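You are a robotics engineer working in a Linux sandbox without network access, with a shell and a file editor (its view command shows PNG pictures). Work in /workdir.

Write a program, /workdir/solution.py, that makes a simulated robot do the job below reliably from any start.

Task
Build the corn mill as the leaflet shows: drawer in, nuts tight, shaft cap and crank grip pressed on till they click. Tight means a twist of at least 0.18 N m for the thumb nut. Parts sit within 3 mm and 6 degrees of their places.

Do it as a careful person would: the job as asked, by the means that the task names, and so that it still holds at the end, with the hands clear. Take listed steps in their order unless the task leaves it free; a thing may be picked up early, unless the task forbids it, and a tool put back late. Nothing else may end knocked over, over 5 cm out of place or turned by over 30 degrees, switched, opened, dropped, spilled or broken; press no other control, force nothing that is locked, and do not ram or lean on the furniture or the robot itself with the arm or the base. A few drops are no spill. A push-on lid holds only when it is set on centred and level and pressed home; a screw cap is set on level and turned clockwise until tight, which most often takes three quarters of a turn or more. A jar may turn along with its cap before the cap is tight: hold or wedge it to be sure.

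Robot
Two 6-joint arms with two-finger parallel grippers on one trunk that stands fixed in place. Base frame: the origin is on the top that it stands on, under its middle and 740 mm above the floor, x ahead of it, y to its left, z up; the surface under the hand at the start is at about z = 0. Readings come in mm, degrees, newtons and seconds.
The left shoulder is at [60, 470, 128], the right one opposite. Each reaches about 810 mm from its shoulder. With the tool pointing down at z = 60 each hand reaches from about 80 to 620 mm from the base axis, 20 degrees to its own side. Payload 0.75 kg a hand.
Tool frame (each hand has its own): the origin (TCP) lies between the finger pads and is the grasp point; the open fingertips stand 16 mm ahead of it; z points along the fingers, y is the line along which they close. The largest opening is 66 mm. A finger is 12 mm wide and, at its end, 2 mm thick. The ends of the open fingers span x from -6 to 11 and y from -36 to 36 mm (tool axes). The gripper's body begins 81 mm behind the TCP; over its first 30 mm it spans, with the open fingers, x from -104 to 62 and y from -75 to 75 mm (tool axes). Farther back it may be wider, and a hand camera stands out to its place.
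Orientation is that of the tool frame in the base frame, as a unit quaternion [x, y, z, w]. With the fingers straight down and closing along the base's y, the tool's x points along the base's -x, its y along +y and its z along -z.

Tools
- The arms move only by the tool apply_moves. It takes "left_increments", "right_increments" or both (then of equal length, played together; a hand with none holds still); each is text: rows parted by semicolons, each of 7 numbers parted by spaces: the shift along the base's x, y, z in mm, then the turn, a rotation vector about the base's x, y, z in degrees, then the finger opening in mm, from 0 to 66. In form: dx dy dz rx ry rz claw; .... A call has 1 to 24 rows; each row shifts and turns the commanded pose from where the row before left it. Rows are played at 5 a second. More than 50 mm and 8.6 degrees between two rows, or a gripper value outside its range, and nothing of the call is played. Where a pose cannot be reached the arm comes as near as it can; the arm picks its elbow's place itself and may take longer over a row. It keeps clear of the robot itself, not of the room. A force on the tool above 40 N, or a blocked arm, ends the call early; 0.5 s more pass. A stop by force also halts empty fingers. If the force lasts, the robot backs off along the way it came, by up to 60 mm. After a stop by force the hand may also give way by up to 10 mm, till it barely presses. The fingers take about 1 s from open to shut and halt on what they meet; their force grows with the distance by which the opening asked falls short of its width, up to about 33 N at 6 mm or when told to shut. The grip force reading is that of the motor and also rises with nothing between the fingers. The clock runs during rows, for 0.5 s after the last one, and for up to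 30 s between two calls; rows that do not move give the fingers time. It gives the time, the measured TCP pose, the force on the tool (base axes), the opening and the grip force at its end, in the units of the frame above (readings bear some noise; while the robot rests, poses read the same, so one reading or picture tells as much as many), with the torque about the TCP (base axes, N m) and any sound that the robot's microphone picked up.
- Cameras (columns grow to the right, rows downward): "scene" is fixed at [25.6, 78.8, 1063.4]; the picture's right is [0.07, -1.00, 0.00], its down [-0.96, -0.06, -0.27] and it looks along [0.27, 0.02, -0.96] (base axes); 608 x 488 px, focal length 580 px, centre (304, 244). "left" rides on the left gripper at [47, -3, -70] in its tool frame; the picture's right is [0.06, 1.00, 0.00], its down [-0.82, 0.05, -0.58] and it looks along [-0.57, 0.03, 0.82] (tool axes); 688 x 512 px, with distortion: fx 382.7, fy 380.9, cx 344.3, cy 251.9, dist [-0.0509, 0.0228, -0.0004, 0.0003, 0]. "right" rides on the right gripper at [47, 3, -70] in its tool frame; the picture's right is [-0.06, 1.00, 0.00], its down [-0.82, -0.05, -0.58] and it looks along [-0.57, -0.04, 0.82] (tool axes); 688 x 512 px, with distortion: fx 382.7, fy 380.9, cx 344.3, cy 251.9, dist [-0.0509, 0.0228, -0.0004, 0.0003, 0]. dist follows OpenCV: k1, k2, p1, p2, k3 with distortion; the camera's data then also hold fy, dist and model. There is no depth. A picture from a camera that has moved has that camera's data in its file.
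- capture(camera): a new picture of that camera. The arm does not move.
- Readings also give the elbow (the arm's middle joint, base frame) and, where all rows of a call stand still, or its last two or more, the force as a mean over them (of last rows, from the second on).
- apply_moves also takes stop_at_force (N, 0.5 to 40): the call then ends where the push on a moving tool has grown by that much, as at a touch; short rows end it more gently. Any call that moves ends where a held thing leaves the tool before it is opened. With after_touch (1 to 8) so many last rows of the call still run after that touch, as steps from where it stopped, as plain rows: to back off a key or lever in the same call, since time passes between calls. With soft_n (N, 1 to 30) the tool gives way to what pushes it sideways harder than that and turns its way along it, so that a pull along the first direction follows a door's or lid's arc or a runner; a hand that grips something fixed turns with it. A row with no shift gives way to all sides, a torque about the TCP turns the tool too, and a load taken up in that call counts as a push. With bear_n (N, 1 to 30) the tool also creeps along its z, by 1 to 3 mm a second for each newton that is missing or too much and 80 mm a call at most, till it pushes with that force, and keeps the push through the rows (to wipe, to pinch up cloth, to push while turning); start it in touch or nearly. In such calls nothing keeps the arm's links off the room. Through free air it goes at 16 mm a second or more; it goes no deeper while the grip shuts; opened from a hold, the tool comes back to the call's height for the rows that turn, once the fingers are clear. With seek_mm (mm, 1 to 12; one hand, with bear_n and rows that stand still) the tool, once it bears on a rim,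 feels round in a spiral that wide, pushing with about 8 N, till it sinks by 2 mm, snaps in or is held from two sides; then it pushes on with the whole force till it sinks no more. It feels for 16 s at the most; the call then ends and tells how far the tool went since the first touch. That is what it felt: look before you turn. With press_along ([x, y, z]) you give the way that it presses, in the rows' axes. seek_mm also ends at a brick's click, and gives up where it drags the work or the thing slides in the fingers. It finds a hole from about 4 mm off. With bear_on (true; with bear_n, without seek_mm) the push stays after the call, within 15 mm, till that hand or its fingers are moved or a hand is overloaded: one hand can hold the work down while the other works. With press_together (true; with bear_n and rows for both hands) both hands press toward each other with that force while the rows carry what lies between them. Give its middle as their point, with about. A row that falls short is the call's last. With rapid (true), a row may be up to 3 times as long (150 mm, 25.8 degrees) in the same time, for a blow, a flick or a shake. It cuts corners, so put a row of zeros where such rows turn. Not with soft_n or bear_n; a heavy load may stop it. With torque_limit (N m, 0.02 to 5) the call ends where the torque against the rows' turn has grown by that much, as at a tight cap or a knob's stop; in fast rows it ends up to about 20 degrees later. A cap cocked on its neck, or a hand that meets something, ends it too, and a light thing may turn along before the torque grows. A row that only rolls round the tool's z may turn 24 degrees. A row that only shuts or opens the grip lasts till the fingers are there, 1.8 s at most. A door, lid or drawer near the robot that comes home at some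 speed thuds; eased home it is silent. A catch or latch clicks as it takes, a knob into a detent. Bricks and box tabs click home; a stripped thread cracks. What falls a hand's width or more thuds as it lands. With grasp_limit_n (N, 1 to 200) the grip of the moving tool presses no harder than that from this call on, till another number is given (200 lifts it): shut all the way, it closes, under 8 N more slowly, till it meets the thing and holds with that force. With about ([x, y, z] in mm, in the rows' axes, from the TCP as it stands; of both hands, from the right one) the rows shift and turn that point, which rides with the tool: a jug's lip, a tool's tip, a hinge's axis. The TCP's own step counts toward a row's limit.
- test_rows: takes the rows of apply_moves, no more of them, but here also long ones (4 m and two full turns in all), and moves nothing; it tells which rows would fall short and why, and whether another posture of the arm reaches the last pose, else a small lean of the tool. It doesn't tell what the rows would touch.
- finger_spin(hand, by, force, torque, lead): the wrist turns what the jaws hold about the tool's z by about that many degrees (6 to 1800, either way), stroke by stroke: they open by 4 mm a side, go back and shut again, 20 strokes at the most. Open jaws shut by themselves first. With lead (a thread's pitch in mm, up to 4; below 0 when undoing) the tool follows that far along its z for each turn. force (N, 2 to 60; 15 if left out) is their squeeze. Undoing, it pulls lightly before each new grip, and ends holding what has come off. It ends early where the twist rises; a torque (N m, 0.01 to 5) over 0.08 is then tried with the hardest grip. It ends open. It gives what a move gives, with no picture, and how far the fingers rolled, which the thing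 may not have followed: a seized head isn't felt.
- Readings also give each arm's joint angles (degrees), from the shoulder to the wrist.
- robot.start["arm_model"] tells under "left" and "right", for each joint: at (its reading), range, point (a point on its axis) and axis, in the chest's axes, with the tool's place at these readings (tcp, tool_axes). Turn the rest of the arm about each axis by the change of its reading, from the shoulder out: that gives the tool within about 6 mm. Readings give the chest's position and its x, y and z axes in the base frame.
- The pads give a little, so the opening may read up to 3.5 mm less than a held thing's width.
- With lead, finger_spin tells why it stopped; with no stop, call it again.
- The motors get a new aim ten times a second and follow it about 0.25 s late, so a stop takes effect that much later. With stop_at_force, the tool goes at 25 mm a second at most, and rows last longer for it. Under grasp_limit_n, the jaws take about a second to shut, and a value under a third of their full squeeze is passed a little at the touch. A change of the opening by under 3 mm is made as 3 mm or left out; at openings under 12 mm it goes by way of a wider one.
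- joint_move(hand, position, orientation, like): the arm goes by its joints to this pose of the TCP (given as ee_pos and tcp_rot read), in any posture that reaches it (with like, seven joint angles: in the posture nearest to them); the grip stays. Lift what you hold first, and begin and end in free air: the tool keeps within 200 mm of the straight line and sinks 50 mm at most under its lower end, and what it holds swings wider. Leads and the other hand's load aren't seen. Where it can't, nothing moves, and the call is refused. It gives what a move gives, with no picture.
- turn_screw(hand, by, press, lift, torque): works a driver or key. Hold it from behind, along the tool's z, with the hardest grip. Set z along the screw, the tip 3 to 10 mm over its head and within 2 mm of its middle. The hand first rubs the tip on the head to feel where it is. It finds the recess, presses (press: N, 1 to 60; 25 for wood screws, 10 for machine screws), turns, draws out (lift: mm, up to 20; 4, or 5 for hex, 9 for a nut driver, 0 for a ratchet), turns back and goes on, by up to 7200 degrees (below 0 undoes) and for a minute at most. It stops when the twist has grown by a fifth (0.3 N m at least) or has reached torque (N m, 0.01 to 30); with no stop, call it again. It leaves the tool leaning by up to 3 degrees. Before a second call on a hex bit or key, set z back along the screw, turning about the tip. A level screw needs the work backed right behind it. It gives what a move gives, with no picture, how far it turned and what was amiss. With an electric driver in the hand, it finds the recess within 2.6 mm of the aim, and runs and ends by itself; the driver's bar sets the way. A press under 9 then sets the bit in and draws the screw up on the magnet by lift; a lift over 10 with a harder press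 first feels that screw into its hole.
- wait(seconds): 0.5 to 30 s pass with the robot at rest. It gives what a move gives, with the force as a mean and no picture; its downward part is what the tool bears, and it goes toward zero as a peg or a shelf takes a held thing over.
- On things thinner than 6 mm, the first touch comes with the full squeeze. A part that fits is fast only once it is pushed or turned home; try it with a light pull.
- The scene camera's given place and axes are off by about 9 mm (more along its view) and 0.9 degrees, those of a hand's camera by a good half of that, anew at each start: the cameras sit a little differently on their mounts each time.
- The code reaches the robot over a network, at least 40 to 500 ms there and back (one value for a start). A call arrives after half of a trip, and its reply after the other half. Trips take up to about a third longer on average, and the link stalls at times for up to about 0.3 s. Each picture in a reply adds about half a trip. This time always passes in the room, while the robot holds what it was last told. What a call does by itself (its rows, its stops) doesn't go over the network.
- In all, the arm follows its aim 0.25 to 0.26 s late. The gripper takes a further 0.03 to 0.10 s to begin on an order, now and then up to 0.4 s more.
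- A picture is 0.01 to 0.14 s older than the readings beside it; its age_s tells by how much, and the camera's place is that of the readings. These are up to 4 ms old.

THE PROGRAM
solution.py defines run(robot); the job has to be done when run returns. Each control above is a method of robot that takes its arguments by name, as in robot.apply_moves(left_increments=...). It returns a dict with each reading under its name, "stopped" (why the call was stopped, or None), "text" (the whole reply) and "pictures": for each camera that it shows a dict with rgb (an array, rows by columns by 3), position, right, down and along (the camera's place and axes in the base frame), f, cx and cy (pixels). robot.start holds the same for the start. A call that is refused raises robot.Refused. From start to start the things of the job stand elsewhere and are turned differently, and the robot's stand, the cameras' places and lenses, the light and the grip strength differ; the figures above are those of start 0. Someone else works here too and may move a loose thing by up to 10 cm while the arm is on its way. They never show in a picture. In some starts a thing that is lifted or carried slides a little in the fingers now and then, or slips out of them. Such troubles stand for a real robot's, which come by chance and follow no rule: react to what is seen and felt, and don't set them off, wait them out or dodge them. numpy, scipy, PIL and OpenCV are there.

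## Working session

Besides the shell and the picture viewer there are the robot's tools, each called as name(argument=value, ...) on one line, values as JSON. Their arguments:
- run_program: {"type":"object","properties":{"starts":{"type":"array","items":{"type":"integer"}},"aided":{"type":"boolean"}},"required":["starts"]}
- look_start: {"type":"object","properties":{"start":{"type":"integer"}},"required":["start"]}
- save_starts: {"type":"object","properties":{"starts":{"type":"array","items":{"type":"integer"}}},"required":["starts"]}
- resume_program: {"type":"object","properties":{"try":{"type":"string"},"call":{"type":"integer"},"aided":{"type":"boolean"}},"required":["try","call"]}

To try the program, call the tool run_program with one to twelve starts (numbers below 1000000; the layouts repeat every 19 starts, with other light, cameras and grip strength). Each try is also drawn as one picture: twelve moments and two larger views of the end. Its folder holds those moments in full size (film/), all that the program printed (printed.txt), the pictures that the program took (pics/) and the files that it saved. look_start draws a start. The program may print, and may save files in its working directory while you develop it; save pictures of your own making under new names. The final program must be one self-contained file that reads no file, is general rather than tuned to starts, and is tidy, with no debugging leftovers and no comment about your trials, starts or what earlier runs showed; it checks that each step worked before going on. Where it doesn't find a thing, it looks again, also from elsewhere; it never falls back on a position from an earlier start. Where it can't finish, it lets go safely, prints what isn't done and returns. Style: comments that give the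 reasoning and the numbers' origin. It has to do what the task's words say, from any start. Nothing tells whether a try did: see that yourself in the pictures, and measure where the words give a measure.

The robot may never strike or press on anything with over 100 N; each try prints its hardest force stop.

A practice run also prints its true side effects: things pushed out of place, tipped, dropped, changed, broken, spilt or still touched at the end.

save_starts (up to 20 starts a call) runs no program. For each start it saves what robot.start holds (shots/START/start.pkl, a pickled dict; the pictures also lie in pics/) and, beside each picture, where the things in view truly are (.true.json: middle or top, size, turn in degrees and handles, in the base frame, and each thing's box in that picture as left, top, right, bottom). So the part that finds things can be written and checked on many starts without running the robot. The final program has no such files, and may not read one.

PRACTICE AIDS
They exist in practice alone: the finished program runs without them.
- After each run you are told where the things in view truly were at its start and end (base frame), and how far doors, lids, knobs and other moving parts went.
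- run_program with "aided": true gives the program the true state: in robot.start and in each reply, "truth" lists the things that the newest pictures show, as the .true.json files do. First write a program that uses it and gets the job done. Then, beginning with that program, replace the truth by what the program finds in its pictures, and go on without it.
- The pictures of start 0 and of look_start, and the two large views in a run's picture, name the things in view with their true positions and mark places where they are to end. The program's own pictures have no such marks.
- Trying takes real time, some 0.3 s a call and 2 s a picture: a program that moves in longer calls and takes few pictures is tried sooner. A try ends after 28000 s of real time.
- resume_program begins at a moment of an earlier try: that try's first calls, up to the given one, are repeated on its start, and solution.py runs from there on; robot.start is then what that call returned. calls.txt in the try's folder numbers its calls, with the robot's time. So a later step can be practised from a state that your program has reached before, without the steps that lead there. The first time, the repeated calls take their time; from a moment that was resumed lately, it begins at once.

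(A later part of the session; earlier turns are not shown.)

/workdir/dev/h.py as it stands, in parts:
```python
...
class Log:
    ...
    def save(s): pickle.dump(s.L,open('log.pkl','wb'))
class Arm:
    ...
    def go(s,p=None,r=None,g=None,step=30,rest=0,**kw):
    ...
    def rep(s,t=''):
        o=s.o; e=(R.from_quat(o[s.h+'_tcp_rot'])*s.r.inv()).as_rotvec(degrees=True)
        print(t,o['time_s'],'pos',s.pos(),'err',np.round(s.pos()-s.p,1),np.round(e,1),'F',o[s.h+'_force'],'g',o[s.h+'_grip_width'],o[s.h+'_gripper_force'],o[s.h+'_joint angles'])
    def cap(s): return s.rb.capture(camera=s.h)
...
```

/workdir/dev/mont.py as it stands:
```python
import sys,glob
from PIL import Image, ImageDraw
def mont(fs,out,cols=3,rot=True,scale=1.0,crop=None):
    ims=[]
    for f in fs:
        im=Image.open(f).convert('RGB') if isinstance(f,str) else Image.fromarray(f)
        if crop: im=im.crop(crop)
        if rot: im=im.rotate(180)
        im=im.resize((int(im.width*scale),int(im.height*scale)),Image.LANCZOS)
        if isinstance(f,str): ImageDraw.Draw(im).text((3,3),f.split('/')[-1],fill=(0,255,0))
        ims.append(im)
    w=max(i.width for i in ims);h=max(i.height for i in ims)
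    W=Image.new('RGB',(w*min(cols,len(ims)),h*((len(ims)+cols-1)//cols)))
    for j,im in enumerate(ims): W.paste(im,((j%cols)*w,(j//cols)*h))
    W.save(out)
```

View /tmp/a.png

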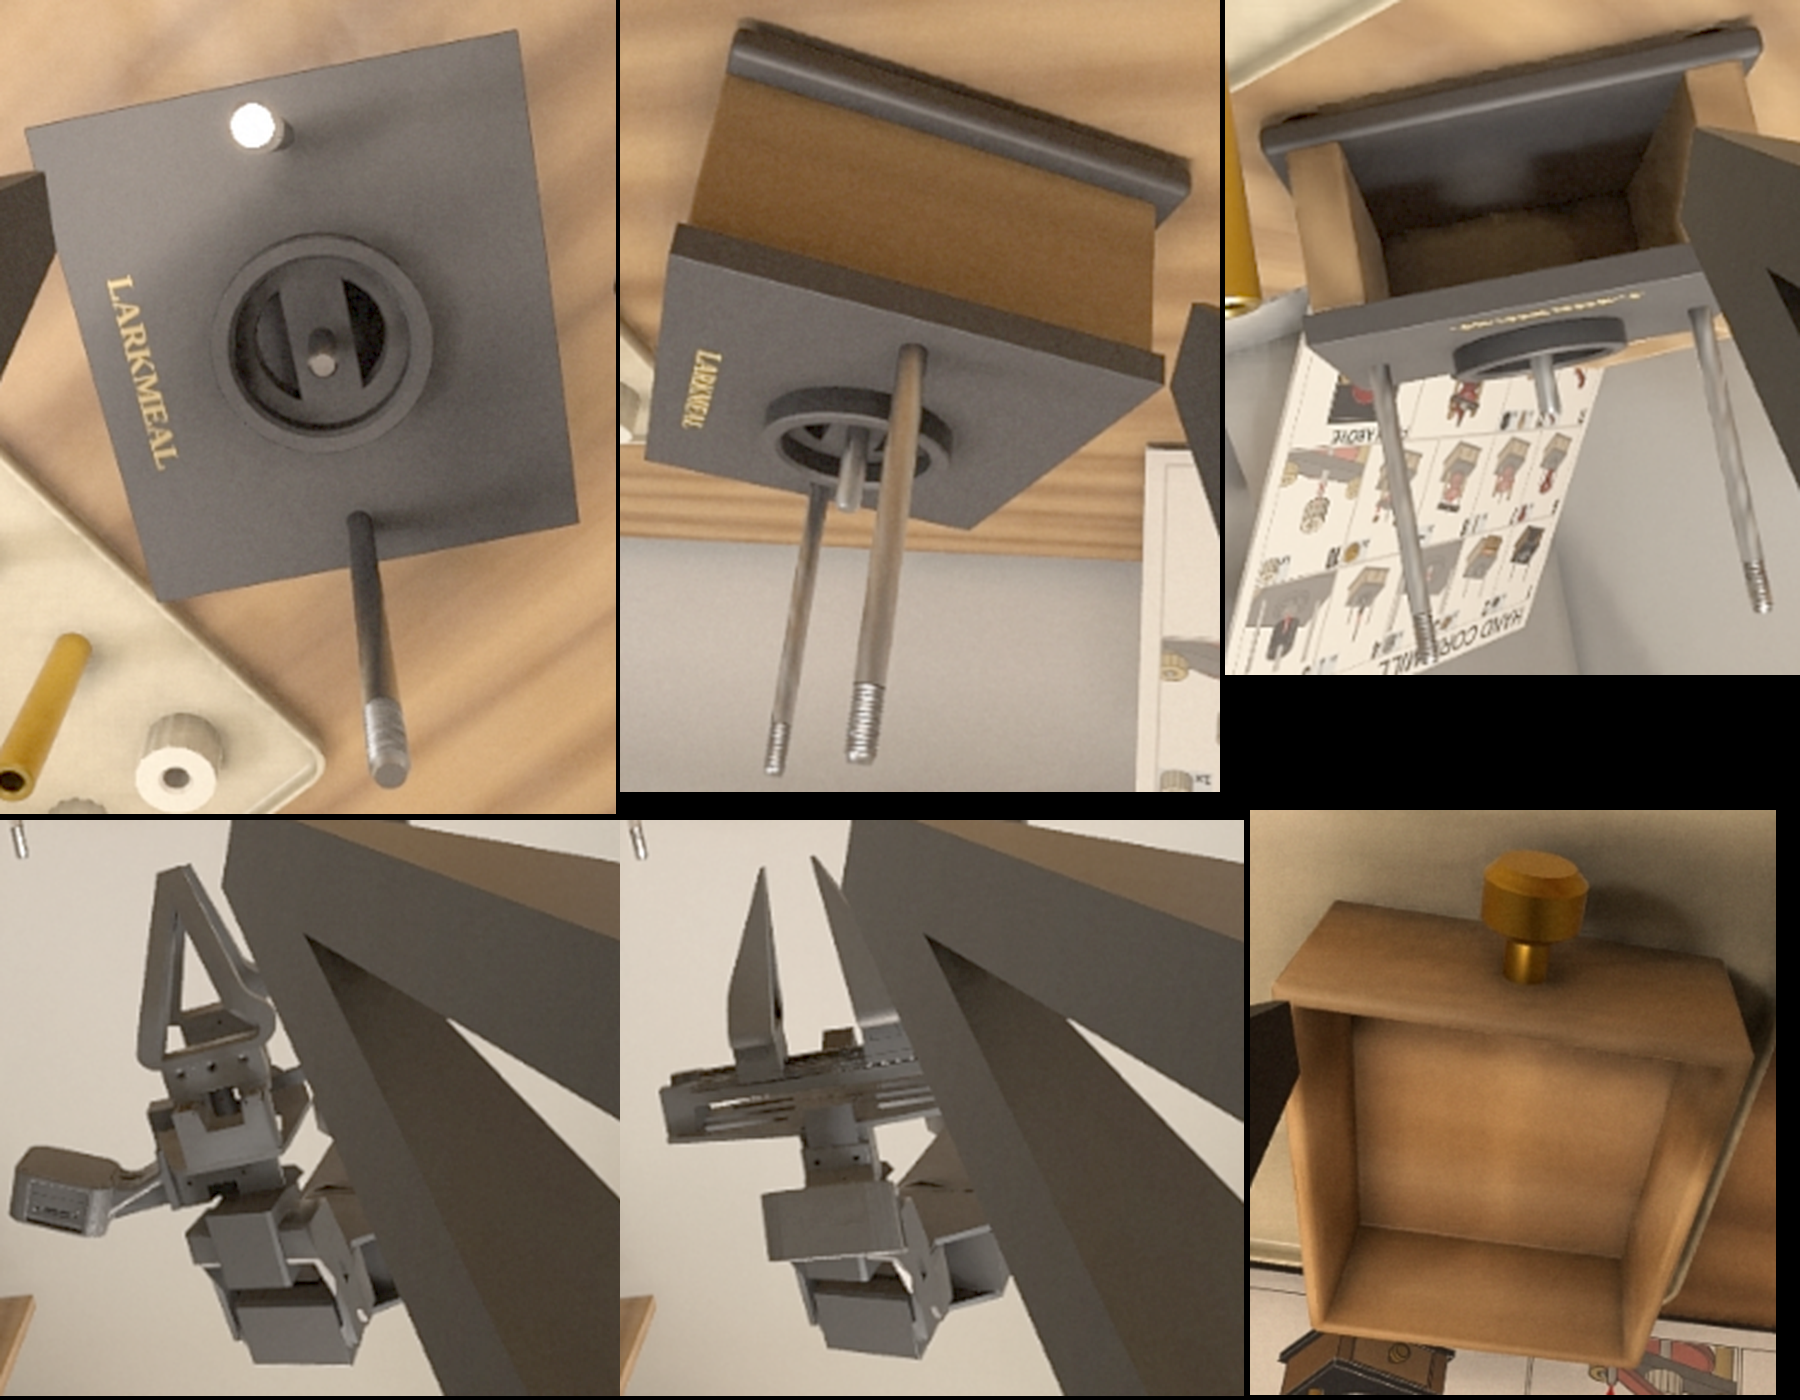

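```bash
mkdir -p /workdir/src; cd /workdir; cat > src/10_geom.py <<'E'
import cv2
import numpy as np
from scipy.spatial.transform import Rotation

# ------------------------------------------------------------------------------------------ poses
# Lengths are in mm and angles in degrees. A pose is a 4 x 4 matrix.

UP = np.array([0.0, 0.0, 1.0])


def pose(rot=None, at=(0, 0, 0)):
    T = np.eye(4)
    if rot is not None:
        T[:3, :3] = rot
    T[:3, 3] = at
    return T


def turn(rotvec):
    return Rotation.from_rotvec(np.asarray(rotvec, float), degrees=True).as_matrix()


def rotvec(rot):
    return Rotation.from_matrix(rot[:3, :3]).as_rotvec(degrees=True)


def upright(x, y, z=0.0, yaw=0.0):
    return pose(turn([0, 0, yaw]), (x, y, z))


def inverse(T):
    return pose(T[:3, :3].T, -T[:3, :3].T @ T[:3, 3])


def carry(T, points):
    return np.asarray(points, float) @ T[:3, :3].T + T[:3, 3]


def shifted(T, by):
    return pose(T[:3, :3], T[:3, 3] + np.asarray(by, float))


def nudged(T, step, about=None):
    """T shifted by step[:3] and turned by step[3:] about a point (its origin if none is given)."""
    about = T[:3, 3] if about is None else about
    rot = turn(step[3:])
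    return pose(rot @ T[:3, :3], rot @ (T[:3, 3] - about) + about + step[:3])


def gap(A, B):
    """The step that takes pose B to pose A."""
    return np.r_[A[:3, 3] - B[:3, 3], rotvec(A[:3, :3] @ B[:3, :3].T)]


def unit(v):
    v = np.asarray(v, float)
    return v / (np.linalg.norm(v, axis=-1, keepdims=True) + 1e-12)


def wrap(angle, period=360.0):
    return (angle + period / 2) % period - period / 2


def bearing(v):
    return float(np.degrees(np.arctan2(v[1], v[0])))


def heading(angle):
    return np.array([np.cos(np.radians(angle)), np.sin(np.radians(angle)), 0.0])


def yaw_of(T):
    return bearing(T[:3, 0])


def lean_of(T):
    return float(np.degrees(np.arccos(np.clip(T[2, 2], -1, 1))))


def swing(a, b):
    """The shortest rotation vector that takes direction a to direction b."""
    a, b = unit(a), unit(b)
    return unit(np.cross(a, b)) * np.degrees(np.arccos(np.clip(a @ b, -1, 1)))

E
cat > src/20_solids.py <<'E'

# ----------------------------------------------------------------------------------------- solids
# Each solid tells which edges it shows to an eye (points, their directions, how much they count)
# and which rays it blocks.

def spread(length, step, least=2):
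    n = max(least, int(length / step + 0.37))
    return (np.arange(n) + 0.5) / n


class Lathe:
    """A turned solid. Its profile of (radius, height[, crease]) runs from the bottom round the
    outside to the top. A corner counts where it forms the outline, and elsewhere as much as its
    crease value says; one with a negative value never counts."""

    def __init__(self, profile, place=None, weight=1.0):
        self.rz = np.array([p[:2] for p in profile], float)
        self.crease = [p[2] if len(p) > 2 else 0.0 for p in profile]
        self.place = np.eye(4) if place is None else place
        self.weight = weight
        run = unit(np.diff(self.rz, axis=0))
        self.normal = np.c_[run[:, 1], -run[:, 0]]

    def edges(self, eye, step):
        eye = carry(inverse(self.place), eye)
        far, side = np.hypot(eye[0], eye[1]), np.arctan2(eye[1], eye[0])
        out = []
        for k, (r, z) in enumerate(self.rz):
            if r <= 0 or self.crease[k] < 0:
                continue
            a = 2 * np.pi * spread(2 * np.pi * r, step, 16)
            faces = [n[0] * (far * np.cos(a - side) - r) + n[1] * (eye[2] - z) > 0
                     for n in self.normal[[max(k - 1, 0), min(k, len(self.normal) - 1)]]]
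            w = np.where(faces[0] != faces[1], 1.0, np.where(faces[0], self.crease[k], 0.0))
            out.append(np.c_[r * np.cos(a), r * np.sin(a), z + 0 * a, -np.sin(a), np.cos(a), 0 * a, w])
        for (r0, z0), (r1, z1), n in zip(self.rz, self.rz[1:], self.normal):
            cosine = (n[0] * r0 + n[1] * (z0 - eye[2])) / (n[0] * far + 1e-9)
            if n[0] > 0.2 and abs(cosine) < 1 and z1 - z0 > 2:
                s = spread(np.hypot(r1 - r0, z1 - z0), step)[:, None]
                for a in side + np.arccos(cosine) * np.array([-1, 1]):
                    p, q = (np.array([r * np.cos(a), r * np.sin(a), z]) for r, z in ((r0, z0), (r1, z1)))
                    out.append(np.c_[p + s * (q - p), np.tile(unit(q - p), (len(s), 1)), np.ones(len(s))])
        out = np.vstack(out)
        return carry(self.place, out[:, :3]), out[:, 3:6] @ self.place[:3, :3].T, out[:, 6] * self.weight

    def blocks(self, points, rays):
        p = carry(inverse(self.place), points)[:, :, None]
        d = (rays @ self.place[:3, :3])[:, :, None]
        # The walls are sunk a little, so that a ray that grazes them passes.
        r0, z0 = (self.rz[:-1] - 0.05 * self.normal).T
        r1, z1 = (self.rz[1:] - 0.05 * self.normal).T
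        z1 = np.where(np.abs(z1 - z0) < 1e-3, z0 + 1e-3, z1)
        slope = (r1 - r0) / (z1 - z0)
        here, grows = r0 + slope * (p[:, 2] - z0), slope * d[:, 2]
        a = d[:, 0] ** 2 + d[:, 1] ** 2 - grows ** 2
        b = p[:, 0] * d[:, 0] + p[:, 1] * d[:, 1] - here * grows
        c = p[:, 0] ** 2 + p[:, 1] ** 2 - here ** 2
        root = b * b - a * c
        hit = np.zeros(len(points), bool)
        for sign in (-1, 1):
            t = (-b + sign * np.sqrt(np.abs(root))) / (a + 1e-12)
            along = (p[:, 2] + t * d[:, 2] - z0) / (z1 - z0)
            hit |= ((root > 0) & (t > 0.4) & (along >= 0) & (along <= 1)).any(axis=1)
        return hit


class Prism:
    """An upright solid over a convex, anticlockwise outline. crease says how much its edges count
    where they do not form the outline; bevel is the radius to which they are rounded."""

    def __init__(self, outline, low, high, crease=0.0, bevel=0.0, place=None, weight=1.0, foot=1.0):
        ring = np.array(outline, float)
        n = len(ring)
        run = unit(np.roll(ring, -1, axis=0) - ring)
        self.normal = np.vstack([np.c_[run[:, 1], -run[:, 0], np.zeros(n)], -UP, UP])
        self.reach = np.r_[(self.normal[:n, :2] * ring).sum(axis=1), -low, high]
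        self.lines = []
        for k in range(n):
            a, b = ring[k], ring[(k + 1) % n]
            self.lines += [(np.r_[a, low], np.r_[b, low], k, n, foot),
                           (np.r_[a, high], np.r_[b, high], k, n + 1, 1.0),
                           (np.r_[a, low], np.r_[a, high], k, (k - 1) % n, 1.0)]
        self.crease, self.bevel, self.weight = crease, bevel, weight
        self.place = np.eye(4) if place is None else place

    def edges(self, eye, step):
        eye = carry(inverse(self.place), eye)
        facing = self.normal @ eye > self.reach
        out = [np.zeros((0, 7))]
        for a, b, f, g, w in self.lines:
            if not (facing[f] or facing[g]):
                continue
            along, corner = unit(b - a), self.normal[f] + self.normal[g]
            bulge = unit(corner)
            if facing[f] != facing[g]:
                bulge = unit(np.cross(along, eye - a))
                bulge *= np.sign(bulge @ corner)
            else:
                w = w * self.crease
            inset = self.bevel * (bulge - corner / (1 + self.normal[f] @ self.normal[g]))
            s = spread(np.linalg.norm(b - a), step)[:, None]
            out.append(np.c_[a + inset + s * (b - a), np.tile(along, (len(s), 1)), np.full(len(s), w)])
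        out = np.vstack(out)
        return carry(self.place, out[:, :3]), out[:, 3:6] @ self.place[:3, :3].T, out[:, 6] * self.weight

    def blocks(self, points, rays):
        room = self.reach - 0.05 - 0.3 * self.bevel - carry(inverse(self.place), points) @ self.normal.T
        speed = rays @ self.place[:3, :3] @ self.normal.T
        t = room / np.where(np.abs(speed) < 1e-9, 1e-9, speed)
        enters = np.where(speed < 0, t, -np.inf).max(axis=1)
        leaves = np.where(speed >= 0, t, np.inf).min(axis=1)
        return leaves > np.maximum(enters, 0.4) + 2 * self.bevel


def box(x0, x1, y0, y1, z0, z1, **kw):
    return Prism([(x0, y0), (x1, y0), (x1, y1), (x0, y1)], z0, z1, **kw)


class Line:
    """A line on a surface, such as the rim of a hole. It shows from the side that `side` points to."""

    def __init__(self, points, side=UP, weight=1.0):
        self.points, self.side, self.weight = np.array(points, float), np.array(side, float), weight

    def edges(self, eye, step):
        runs = np.diff(self.points, axis=0)
        far = np.r_[0, np.cumsum(np.linalg.norm(runs, axis=1))]
        s = spread(far[-1], step, 12) * far[-1]
        k = np.searchsorted(far, s) - 1
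        p = self.points[k] + unit(runs[k]) * (s - far[k])[:, None]
        return p, unit(runs[k]), self.weight * ((eye - p) @ self.side > 0)

    def blocks(self, points, rays):
        return np.zeros(len(points), bool)


def circle(x, y, z, radius, corners=48, start=0.0):
    a = np.radians(start + np.arange(corners + 1) * 360.0 / corners)
    return np.c_[x + radius * np.cos(a), y + radius * np.sin(a), z + 0 * a]


class Shape:
    """A rigid set of solids. Another shape can be one of them, at a given place."""

    def __init__(self, solids, place=None, weight=1.0):
        self.solids, self.weight = list(solids), weight
        self.place = np.eye(4) if place is None else place

    def at(self, place, weight=1.0):
        return Shape([self], place, weight)

    def edges(self, eye, step):
        eye = carry(inverse(self.place), eye)
        p, t, w = (np.concatenate(part) for part in zip(*(s.edges(eye, step) for s in self.solids)))
        return carry(self.place, p), t @ self.place[:3, :3].T, w * self.weight

    def blocks(self, points, rays):
        points, rays = carry(inverse(self.place), points), rays @ self.place[:3, :3]
        return np.any([s.blocks(points, rays) for s in self.solids], axis=0)

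E
cat > dev/kin.py <<'E'
import numpy as np, sys
sys.path.insert(0,'/workdir/dev')
exec(open('/workdir/src/10_geom.py').read())
class Kin:
    def __init__(s,start,h):
        m=start['arm_model'][h]; j=[0,1,3,4,5,6]; s.j=j
        s.at=np.array(m['at'])[j]; s.range=np.array(m['range'])[j]
        s.pt=np.array(m['point'])[j]+start['chest position']; s.ax=unit(np.array(m['axis'])[j])
        u,_,v=np.linalg.svd(np.array(m['tool_axes']).T)
        s.T0=pose(u@v,np.array(m['tcp'])+start['chest position'])
    def fk(s,q,full=False):
        T=np.eye(4); pts=[];axs=[]
        for k in range(6):
            pts.append(carry(T,s.pt[k])); axs.append(T[:3,:3]@s.ax[k])
            r=turn(s.ax[k]*(q[k]-s.at[k])); T=T@pose(r,s.pt[k]-r@s.pt[k])
        T=T@s.T0
        if not full: return T
        pts=np.array(pts);axs=np.array(axs)
        J=np.vstack([np.cross(axs,T[:3,3]-pts).T*np.pi/180,axs.T])
        return T,J,pts,axs
    def ik(s,G,q):
        q=np.array(q,float)
        for i in range(30):
            T,J,_,_=s.fk(q,True); e=gap(G,T)
            if np.abs(e).max()<1e-3: return q,True
            d=np.linalg.solve(J.T@J+1e-4*np.eye(6),J.T@e); q+=d*min(1,15/np.abs(d).max())
        return q,False
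def readpose(o,h): return pose(Rotation.from_quat(o[h+'_tcp_rot']).as_matrix(),o[h+'_ee_pos'])
E
cat > /tmp/t.py <<'E'
import sys,pickle; sys.path.insert(0,'/workdir/dev')
from kin import *
np.set_printoptions(precision=2,suppress=True,linewidth=200)
L=pickle.load(open('runs/005_start3/log.pkl','rb'))
for h in ('left','right'):
    K=Kin(L[0][2],h); E=[]
    for n,k,o in L:
        if h+'_ee_pos' in o:
            q=np.array(o[h+'_joint angles'])[K.j]; E.append(gap(K.fk(q),readpose(o,h)))
    E=np.array(E); print(h,E.mean(0),E.std(0),np.abs(E).max(0))
L=pickle.load(open('runs/004_start3/log.pkl','rb'))
h='right';K=Kin(L[0][2],h); C=readpose(L[0][2],h)
for n,k,o in L:
    if 'right_increments' in k:
        for row in k['right_increments'].split(';'):
            C=nudged(C,np.array([float(x) for x in row.split()][:6]))
        q=np.array(o[h+'_joint angles'])[K.j]
        qc,_=K.ik(C,q); qm,_=K.ik(readpose(o,h),q)
        print(row[:22],qc,qm-qc)
E
python3 /tmp/t.py
```

```text
left [-0.13 -0.16 -0.11  0.03  0.   -0.01] [0.19 0.22 0.25 0.06 0.05 0.07] [0.53 0.65 0.68 0.13 0.11 0.12]
right [-0.15 -0.36  0.05  0.   -0.01 -0.02] [0.18 0.24 0.27 0.06 0.06 0.06] [0.56 0.7  0.76 0.12 0.14 0.14]
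13.825 7.400 -19.150 0 [47.64 20.45 67.37  0.04 92.21 47.6 ] [ 0.18 -0.73  0.76  0.06 -0.43  0.3 ]
1.000 0.000 0.000 0.00 [47.55 20.6  67.14  0.04 92.29 47.51] [ 0.2  -0.63  0.95  0.07 -0.57  0.32]
1.000 0.000 0.000 0.00 [47.46 20.75 66.9   0.04 92.37 47.42] [ 0.24 -0.76  1.23  0.07 -0.71  0.36]
1.000 0.000 0.000 0.00 [47.37 20.91 66.67  0.04 92.45 47.33] [ 0.16 -0.63  1.05  0.08 -0.5   0.27]
1.000 0.000 0.000 0.00 [47.28 21.06 66.43  0.04 92.54 47.24] [ 0.22 -0.83  1.36 -0.01 -0.69  0.34]
1.000 0.000 0.000 0.00 [47.19 21.21 66.19  0.04 92.62 47.15] [ 0.21 -0.76  1.29 -0.01 -0.69  0.32]
1.000 0.000 0.000 0.00 [47.1  21.37 65.95  0.04 92.71 47.05] [ 0.18 -0.95  1.53  0.07 -0.82  0.29]
1.000 0.000 0.000 0.00 [47.01 21.53 65.71  0.04 92.8  46.96] [ 0.13 -0.85  1.39  0.07 -0.79  0.25]
1.000 0.000 0.000 0.00 [46.92 21.68 65.46  0.04 92.88 46.87] [ 0.08 -0.8   1.39  0.07 -0.84  0.19]
-1.000 0.000 0.000 0.0 [47.01 21.53 65.71  0.04 92.8  46.96] [ 0.01 -0.59  1.04 -0.01 -0.62  0.13]
-1.000 0.000 0.000 0.0 [47.1  21.37 65.95  0.04 92.71 47.05] [-0.11 -0.5   0.88  0.07 -0.63  0.  ]
-1.000 0.000 0.000 0.0 [47.19 21.21 66.19  0.04 92.62 47.15] [-0.19 -0.33  0.62  0.07 -0.54 -0.08]
-1.000 0.000 0.000 0.0 [47.28 21.06 66.43  0.04 92.54 47.24] [-0.28 -0.09  0.29  0.08 -0.29 -0.05]
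-1.000 0.000 0.000 0.0 [47.37 20.91 66.67  0.04 92.45 47.33] [-0.31  0.08  0.19  0.08 -0.19 -0.08]
-1.000 0.000 0.000 0.0 [47.46 20.75 66.9   0.04 92.37 47.42] [-0.25  0.19  0.03  0.08 -0.14 -0.02]
-1.000 0.000 0.000 0.0 [47.55 20.6  67.14  0.04 92.29 47.51] [-0.31  0.36  0.23  0.02 -0.11 -0.08]
-1.000 0.000 0.000 0.0 [47.64 20.45 67.37  0.04 92.21 47.6 ] [-0.22  0.5   0.28  0.03 -0.14 -0.1 ]
0.000 1.000 0.000 0.00 [47.73 20.61 67.12  0.04 92.3  47.69] [-0.25  0.31  0.58  0.03 -0.24 -0.02]
0.000 1.000 0.000 0.00 [47.81 20.78 66.86  0.04 92.39 47.77] [-0.32  0.12  0.86  0.03 -0.34 -0.09]
0.000 1.000 0.000 0.00 [47.89 20.95 66.6   0.04 92.48 47.85] [-0.35 -0.01  1.03  0.03 -0.37 -0.12]
0.000 1.000 0.000 0.00 [47.98 21.12 66.34  0.04 92.57 47.93] [-0.29 -0.2   1.32  0.03 -0.48 -0.18]
0.000 1.000 0.000 0.00 [48.06 21.29 66.08  0.04 92.66 48.02] [-0.29 -0.41  1.31  0.09 -0.66 -0.17]
0.000 1.000 0.000 0.00 [48.14 21.46 65.81  0.04 92.76 48.1 ] [-0.24 -0.61  1.28  0.08 -0.76 -0.12]
0.000 1.000 0.000 0.00 [48.22 21.63 65.54  0.04 92.85 48.18] [-0.23 -0.76  1.43  0.08 -0.75 -0.11]
0.000 1.000 0.000 0.00 [48.31 21.8  65.28  0.04 92.95 48.26] [-0.21 -0.86  1.46  0.07 -0.85 -0.09]
0.000 -1.000 0.000 0.0 [48.22 21.63 65.54  0.04 92.85 48.18] [-0.12 -0.57  0.92  0.08 -0.44 -0.01]
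0.000 -1.000 0.000 0.0 [48.14 21.46 65.81  0.04 92.76 48.1 ] [-0.04 -0.4   0.67  0.08 -0.36  0.08]
0.000 -1.000 0.000 0.0 [48.06 21.29 66.08  0.04 92.66 48.02] [ 0.04 -0.23  0.43  0.08 -0.29  0.16]
0.000 -1.000 0.000 0.0 [47.98 21.12 66.34  0.04 92.57 47.93] [ 0.14 -0.1   0.44  0.08 -0.26  0.26]
0.000 -1.000 0.000 0.0 [47.89 20.95 66.6   0.04 92.48 47.85] [ 0.15  0.1   0.46  0.09 -0.32  0.15]
0.000 -1.000 0.000 0.0 [47.81 20.78 66.86  0.04 92.39 47.77] [ 0.16  0.28  0.37  0.1  -0.25  0.16]
0.000 -1.000 0.000 0.0 [47.73 20.61 67.12  0.04 92.3  47.69] [ 0.19  0.41  0.47  0.03 -0.23  0.19]
0.000 -1.000 0.000 0.0 [47.64 20.45 67.37  0.04 92.21 47.6 ] [ 0.2   0.48  0.42  0.03 -0.26  0.2 ]
0.000 0.000 1.000 0.00 [47.64 20.46 67.17  0.04 92.4  47.6 ] [ 0.08  0.48  0.62  0.03 -0.45  0.2 ]
0.000 0.000 1.000 0.00 [47.64 20.47 66.96  0.04 92.6  47.6 ] [ 0.02  0.45  0.84  0.03 -0.64  0.14]
0.000 0.000 1.000 0.00 [47.64 20.48 66.76  0.04 92.8  47.6 ] [-0.03  0.34  1.18  0.11 -0.8   0.09]
0.000 0.000 1.000 0.00 [47.64 20.49 66.55  0.04 92.99 47.6 ] [-0.    0.35  1.3   0.04 -0.68  0.11]
0.000 0.000 1.000 0.00 [47.64 20.5  66.34  0.04 93.19 47.6 ] [ 0.01  0.36  1.23  0.04 -0.62  0.12]
0.000 0.000 1.000 0.00 [47.64 20.51 66.13  0.04 93.39 47.6 ] [ 0.02  0.32  1.29  0.05 -0.64  0.14]
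0.000 0.000 1.000 0.00 [47.64 20.53 65.91  0.04 93.59 47.6 ] [-0.02  0.29  1.45  0.13 -0.69  0.1 ]
0.000 0.000 1.000 0.00 [47.64 20.54 65.7   0.04 93.79 47.6 ] [ 0.02  0.26  1.38  0.05 -0.67  0.13]
0.000 0.000 -1.000 0.0 [47.64 20.53 65.91  0.04 93.59 47.6 ] [-0.03  0.23  1.16  0.12 -0.51  0.09]
0.000 0.000 -1.000 0.0 [47.64 20.51 66.13  0.04 93.39 47.6 ] [ 0.01  0.25  0.88  0.04 -0.32  0.13]
0.000 0.000 -1.000 0.0 [47.64 20.5  66.34  0.04 93.19 47.6 ] [-0.02  0.31  0.58  0.11 -0.16  0.1 ]
0.000 0.000 -1.000 0.0 [47.64 20.49 66.55  0.04 92.99 47.6 ] [ 0.01  0.24  0.53  0.02 -0.29  0.13]
0.000 0.000 -1.000 0.0 [47.64 20.48 66.76  0.04 92.8  47.6 ] [ 0.01  0.25  0.32  0.02 -0.09  0.13]
0.000 0.000 -1.000 0.0 [47.64 20.47 66.96  0.04 92.6  47.6 ] [-0.02  0.33  0.22  0.02 -0.06  0.1 ]
0.000 0.000 -1.000 0.0 [47.64 20.46 67.17  0.04 92.4  47.6 ] [ 0.04  0.23  0.68 -0.05 -0.34  0.15]
0.000 0.000 -1.000 0.0 [47.64 20.45 67.37  0.04 92.21 47.6 ] [ 0.    0.24  0.48  0.02 -0.23  0.12]
```

```bash
cd /workdir; cat > src/30_view.py <<'E'

# --------------------------------------------------------------------------------------- pictures

class View:
    """A picture with its camera. `hidden` marks what the robot's own fingers cover."""

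    def __init__(self, picture, place=None):
        self.rgb = np.asarray(picture["rgb"])[:, :, :3].astype(np.float32)
        self.focal = np.array([picture["f"], picture.get("fy", picture["f"])], float)
        self.centre = np.array([picture["cx"], picture["cy"]], float) - 0.5
        self.dist = np.array(picture.get("dist", [0] * 5), float)
        if place is None:
            u, _, v = np.linalg.svd(np.column_stack([picture[k] for k in ("right", "down", "along")]))
            place = pose(u @ v, picture["position"])
        self.place = place
        self.hidden = np.zeros(self.rgb.shape[:2], bool)
        self.smooth = cv2.GaussianBlur(self.rgb, (0, 0), 0.6)
        self.slants = {}

    @property
    def eye(self):
        return self.place[:3, 3]

    def project(self, points):
        p = (points - self.eye) @ self.place[:3, :3]
        x, y = (p[..., k] / np.maximum(p[..., 2], 1.0) for k in (0, 1))
        k1, k2, p1, p2, k3 = self.dist
        r = np.minimum(x * x + y * y, 2.0)
        grow = 1 + r * (k1 + r * (k2 + r * k3))
        return np.stack([x * grow + 2 * p1 * x * y + p2 * (r + 2 * x * x),
                         y * grow + p1 * (r + 2 * y * y) + 2 * p2 * x * y], axis=-1) * self.focal + self.centre

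    def rays(self, pixels):
        flat = (np.asarray(pixels, float).reshape(-1, 1, 2) - self.centre) / self.focal
        flat = cv2.undistortPoints(flat, np.eye(3), self.dist)[:, 0]
        return unit(np.c_[flat, np.ones(len(flat))] @ self.place[:3, :3].T)

    def on_level(self, pixels, z):
        rays = self.rays(pixels)
        return self.eye + rays * ((z - self.eye[2]) / np.minimum(rays[:, 2], -1e-3))[:, None]

    def shows(self, pixels, margin=4):
        h, w = self.hidden.shape
        u, v = np.rint(pixels[..., 0]).astype(int), np.rint(pixels[..., 1]).astype(int)
        inside = (u >= margin) & (u < w - margin) & (v >= margin) & (v < h - margin)
        return inside & ~self.hidden[np.clip(v, 0, h - 1), np.clip(u, 0, w - 1)]

    def slant(self, blur):
        """Per pixel, the direction of the edge there (as cosine and sine of twice its angle), of
        length 1 at a clear edge whatever the light, and near 0 in grain and soft shadow."""
        if blur not in self.slants:
            log = cv2.GaussianBlur(np.log(self.rgb + 14), (0, 0), 0.9)
            gx, gy = (cv2.Scharr(log, cv2.CV_32F, *d, scale=1 / 32) for d in ((1, 0), (0, 1)))
            power = (gx * gx + gy * gy).sum(axis=2) + 0.055 ** 2
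            both = np.dstack([(gx * gx - gy * gy).sum(axis=2), (2 * gx * gy).sum(axis=2)]) / power[..., None]
            self.slants[blur] = cv2.GaussianBlur(both, (0, 0), blur) if blur else both
        return self.slants[blur]

    def outline(self, shape, place, behind=(), spacing=5.0):
        """The edges of a shape that this picture should show: points, directions and weights."""
        eye = carry(inverse(place), self.eye)
        points, runs, weights = shape.edges(eye, spacing * np.linalg.norm(eye) / self.focal[0])
        keep = (weights > 0) & self.shows(self.project(carry(place, points)))
        points, runs, weights = points[keep], runs[keep], weights[keep]
        keep = ~shape.blocks(points, unit(eye - points))
        world = carry(place, points)
        for other in behind:
            keep &= ~other.blocks(world, unit(self.eye - world))
        return points[keep], runs[keep], weights[keep]

    def trace(self, points, runs):
        """Pixels of edge points, the edges' normals there, and how many pixels a mm of edge takes."""
        pixels = self.project(points)
        along = (self.project(points + 0.1 * runs) - pixels) * 10
        return pixels, unit(along)[..., ::-1] * (1, -1), np.linalg.norm(along, axis=-1)

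    def edges_near(self, pixels, normals, reach):
        """How far along each normal the best edge lies, and its contrast (0 where there is none)."""
        s = np.arange(-reach - 1.0, reach + 1.25, 0.5)
        line = pixels[:, None] + s[:, None] * normals[:, None]
        across = normals[:, None, ::-1] * (1, -1)
        colour = sum(cv2.remap(self.smooth, (line + k * across).astype(np.float32), None, cv2.INTER_LINEAR)
                     for k in (-1.5, 0, 1.5)) / 3
        change = np.linalg.norm(colour[:, 2:] - colour[:, :-2], axis=2)
        contrast = (change / (np.linalg.norm(colour[:, 1:-1], axis=2) + 40))[:, 1:-1]
        before, here, after = change[:, :-2], change[:, 1:-1], change[:, 2:]
        peaks = (here >= before) & (here > after) & self.shows(line[:, 2:-2], 1)
        merit = peaks * np.sqrt(contrast) * np.exp(-0.5 * (s[2:-2] / (0.6 * reach)) ** 2)
        k = np.arange(len(pixels)), merit.argmax(axis=1)
        fine = 0.25 * (before[k] - after[k]) / np.minimum(before[k] - 2 * here[k] + after[k], -1e-6)
        return s[2:-2][k[1]] + np.clip(fine, -0.25, 0.25), contrast[k] * peaks[k]

    def agreement(self, points, runs, weights, blur=1.5, least=0.5):
        """How well edges lie on the picture's; points and runs may hold many trial places at once."""
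        pixels, normals, _ = self.trace(points, runs)
        seen = self.shows(pixels) * weights
        u = np.clip(np.rint(pixels[..., 0]).astype(int), 0, self.rgb.shape[1] - 1)
        v = np.clip(np.rint(pixels[..., 1]).astype(int), 0, self.rgb.shape[0] - 1)
        slant, (nx, ny) = self.slant(blur)[v, u], np.moveaxis(normals, -1, 0)
        match = slant[..., 0] * (nx * nx - ny * ny) + slant[..., 1] * 2 * nx * ny
        return (match * seen).sum(axis=-1) / np.maximum(seen.sum(axis=-1), least * weights.sum() + 1e-9)


class Fit:
    """A shape's pose as found in pictures, the share of its edges that were there, how many
    edge points that was, and what they tell about the pose (an inverse covariance)."""

    def __init__(self, place, share=0.0, count=0, known=None):
        self.place, self.share, self.count, self.known = place, share, count, known


def fit(views, shape, guess, doubt, behind=(), reaches=(8, 5, 3, 2, 2), start=None, spacing=4.0):
    """Move a shape till its edges lie on those of the pictures. doubt is how far the guess may be
    off: along x, y, z and about them, or a whole covariance."""
    doubt = np.asarray(doubt, float)
    prior = np.linalg.inv(doubt) if doubt.ndim == 2 else np.diag(doubt ** -2)
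    result = Fit(guess if start is None else start)
    for reach in reaches:
        found = []
        for view in views:
            points, runs, weights = view.outline(shape, result.place, behind, spacing)
            if len(points) < 4:
                continue
            pixels, normals, size = view.trace(carry(result.place, points), runs @ result.place[:3, :3].T)
            offset, contrast = view.edges_near(pixels, normals, reach)
            # An edge seen nearly end on has its points crowded together.
            weights = weights * np.minimum(size / (np.median(size) + 1e-9), 1)
            found.append((view, points, pixels + offset[:, None] * normals, normals, weights,
                          np.clip((contrast - 0.02) / 0.06, 0, 1)))
        if not found:
            return Fit(result.place)
        weights, clear = (np.concatenate([f[k] for f in found]) for k in (4, 5))

        def misses(place):
            return np.concatenate([((v.project(carry(place, p)) - at) * n).sum(axis=1) for v, p, at, n, _, _ in found])

        place = result.place
        for _ in range(3):
            miss = misses(place)
            slope = np.column_stack([(misses(nudged(place, 0.02 * e)) - miss) / 0.02 for e in np.eye(6)])
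            # Neighbouring edge points err alike, so each counts as good to 1.5 pixels only.
            trust = weights * clear / (1 + (miss / (0.3 * reach)) ** 2) ** 2 / 1.5 ** 2
            known = slope.T @ (slope * trust[:, None])
            step = np.linalg.solve(known + prior, -slope.T @ (trust * miss) - prior @ gap(place, guess))
            place = nudged(place, step)
        met = weights * (clear > 0.3) * (np.abs(misses(place)) < 1.1)
        result = Fit(place, met.sum() / (weights.sum() + 1e-9), int(met.sum()), known)
    return result


def slide(view, shape, guess, reach, behind=(), yaws=(0,), blur=1.5):
    """The best place for a shape within `reach` mm across the line of sight, and its agreement."""
    sight = guess[:3, 3] - view.eye
    step = 1.3 * blur * np.linalg.norm(sight) / view.focal[0]
    a = unit(np.cross(sight, view.place[:3, 1]))
    grid = np.arange(-int(reach / step), int(reach / step) + 1) * step
    shifts = (grid[:, None, None] * a + grid[None, :, None] * unit(np.cross(sight, a))).reshape(-1, 3)
    best = (guess, -1.0)
    for yaw in yaws:
        place = nudged(guess, np.array([0, 0, 0, 0, 0, yaw], float))
        points, runs, weights = view.outline(shape, place, behind, 7.0)
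        if len(points) < 6:
            continue
        score = view.agreement(carry(place, points) + shifts[:, None], runs @ place[:3, :3].T, weights, blur, 0.8)
        k = (score * (1 - 0.12 * (shifts ** 2).sum(axis=1) / reach ** 2)).argmax()
        if score[k] > best[1]:
            best = (shifted(place, shifts[k]), float(score[k]))
    return best

E
cat > dev/lib.py <<'E'
import sys,glob,pickle,json
sys.path.insert(0,'/workdir/dev')
for f in ('10_geom','20_solids','30_view'):
    exec(compile(open(f'/workdir/src/{f}.py').read(),f'/workdir/src/{f}.py','exec'))
from kin import Kin,readpose
from mont import mont
np.set_printoptions(precision=2,suppress=True,linewidth=200)
def draw(view,items,scale=2,crop=None,gam=0.7,pad=25):
    im=(255*(view.rgb/255)**gam).astype('uint8')
    im=cv2.resize(im,None,fx=scale,fy=scale,interpolation=cv2.INTER_CUBIC); allp=[]
    for it in items:
        sh,pl=it[:2]; col=it[2] if len(it)>2 else (0,255,0)
        p,r,w=view.outline(sh,pl,it[3] if len(it)>3 else (),4.0)
        px=view.project(carry(pl,p)); allp.append(px)
        for q in (px+.5)*scale-.5: cv2.circle(im,tuple(np.rint(q*16).astype(int)),12,col,-1,cv2.LINE_AA,4)
    if crop=='auto':
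        a=np.vstack(allp)
        if len(a)==0: return im
        lo=np.maximum(a.min(0)-pad,0).astype(int); hi=(a.max(0)+pad).astype(int); crop=(lo[0],lo[1],hi[0],hi[1])
    if crop: im=im[int(crop[1]*scale):int(crop[3]*scale),int(crop[0]*scale):int(crop[2]*scale)]
    return np.ascontiguousarray(im)
def tiles(ims,out,size=440,cols=4):
    o=[]
    for im in ims:
        s=size/max(im.shape[:2]); o.append(cv2.resize(im,None,fx=s,fy=s,interpolation=cv2.INTER_AREA if s<1 else cv2.INTER_CUBIC))
    mont(o,out,cols=cols,rot=False)
def shots(path):
    L=pickle.load(open(path,'rb')); last=None; out=[]
    for n,k,o in L:
        if 'left_ee_pos' in o: last=o
        for c,p in o.get('pictures',{}).items(): out.append((c,p,last))
    return L,out
E
cat > solution.py <<'E'
import sys; sys.path.insert(0,'/workdir/dev')
from h import *
from kin import Kin,readpose,pose
def run(robot):
    rb=Log(robot); rng=np.random.default_rng(int(robot.start['left_ee_pos'][0]*10))
    T={}
    for t in robot.start['truth']: T.setdefault(t['name'],[]).append(np.array(t['centre']))
    A=Arm(rb,'right'); B=Arm(rb,'left'); b=T['mill body'][0]
    for a in (A,B): a.K=Kin(robot.start,a.h)
    def ok(a,p,r):
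        q=np.array(a.o[a.h+'_joint angles'])[a.K.j]; rv=(r*a.r.inv()).as_rotvec()
        for s in np.linspace(0,1,9)[1:]:
            q,good=a.K.ik(pose((R.from_rotvec(rv*s)*a.r).as_matrix(),a.p+s*(p-a.p)),q)
            if not good or q[2]<33 or (q<a.K.range[:,0]+8).any() or (q>a.K.range[:,1]-8).any() or q[4]<20: return False
        return True
    def tour(a,P,n,zmin,dr,sg):
        done=0
        for i in range(3000):
            r=rot(sg*rng.uniform(-30,110),rng.uniform(-20,35),rng.uniform(-20,20)); al=r.apply([-.57,0,.82])
            p=np.array(P)+rng.uniform(-25,25,3)-al*(rng.uniform(*dr)-84)
            if p[2]<zmin or p[2]>330 or p[0]<130 or p[0]>440 or not ok(a,p,r): continue
            a.go(p,r,g=float(rng.choice([66,66,66,45,25])),rest=2); a.rep(); a.cap(); done+=1
            if done==n: break
    A.go([280,-300,260],rot(30))
    tour(B,[b[0],b[1],74],14,225,(230,340),-1)
    B.go([260,400,260],rot(0,50),g=66)
    for g in (66,45,20,0): B.go(g=g,rest=4); B.cap()
    tour(A,[b[0],b[1],74],8,225,(260,430),1)
    tour(A,T['mill burr tray'][0],8,170,(230,330),1)
    A.go([260,-400,260],rot(0,50),g=66)
    for g in (66,45,20,0): A.go(g=g,rest=4); A.cap()
    rb.save()
E
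```

```text
(no output)
```

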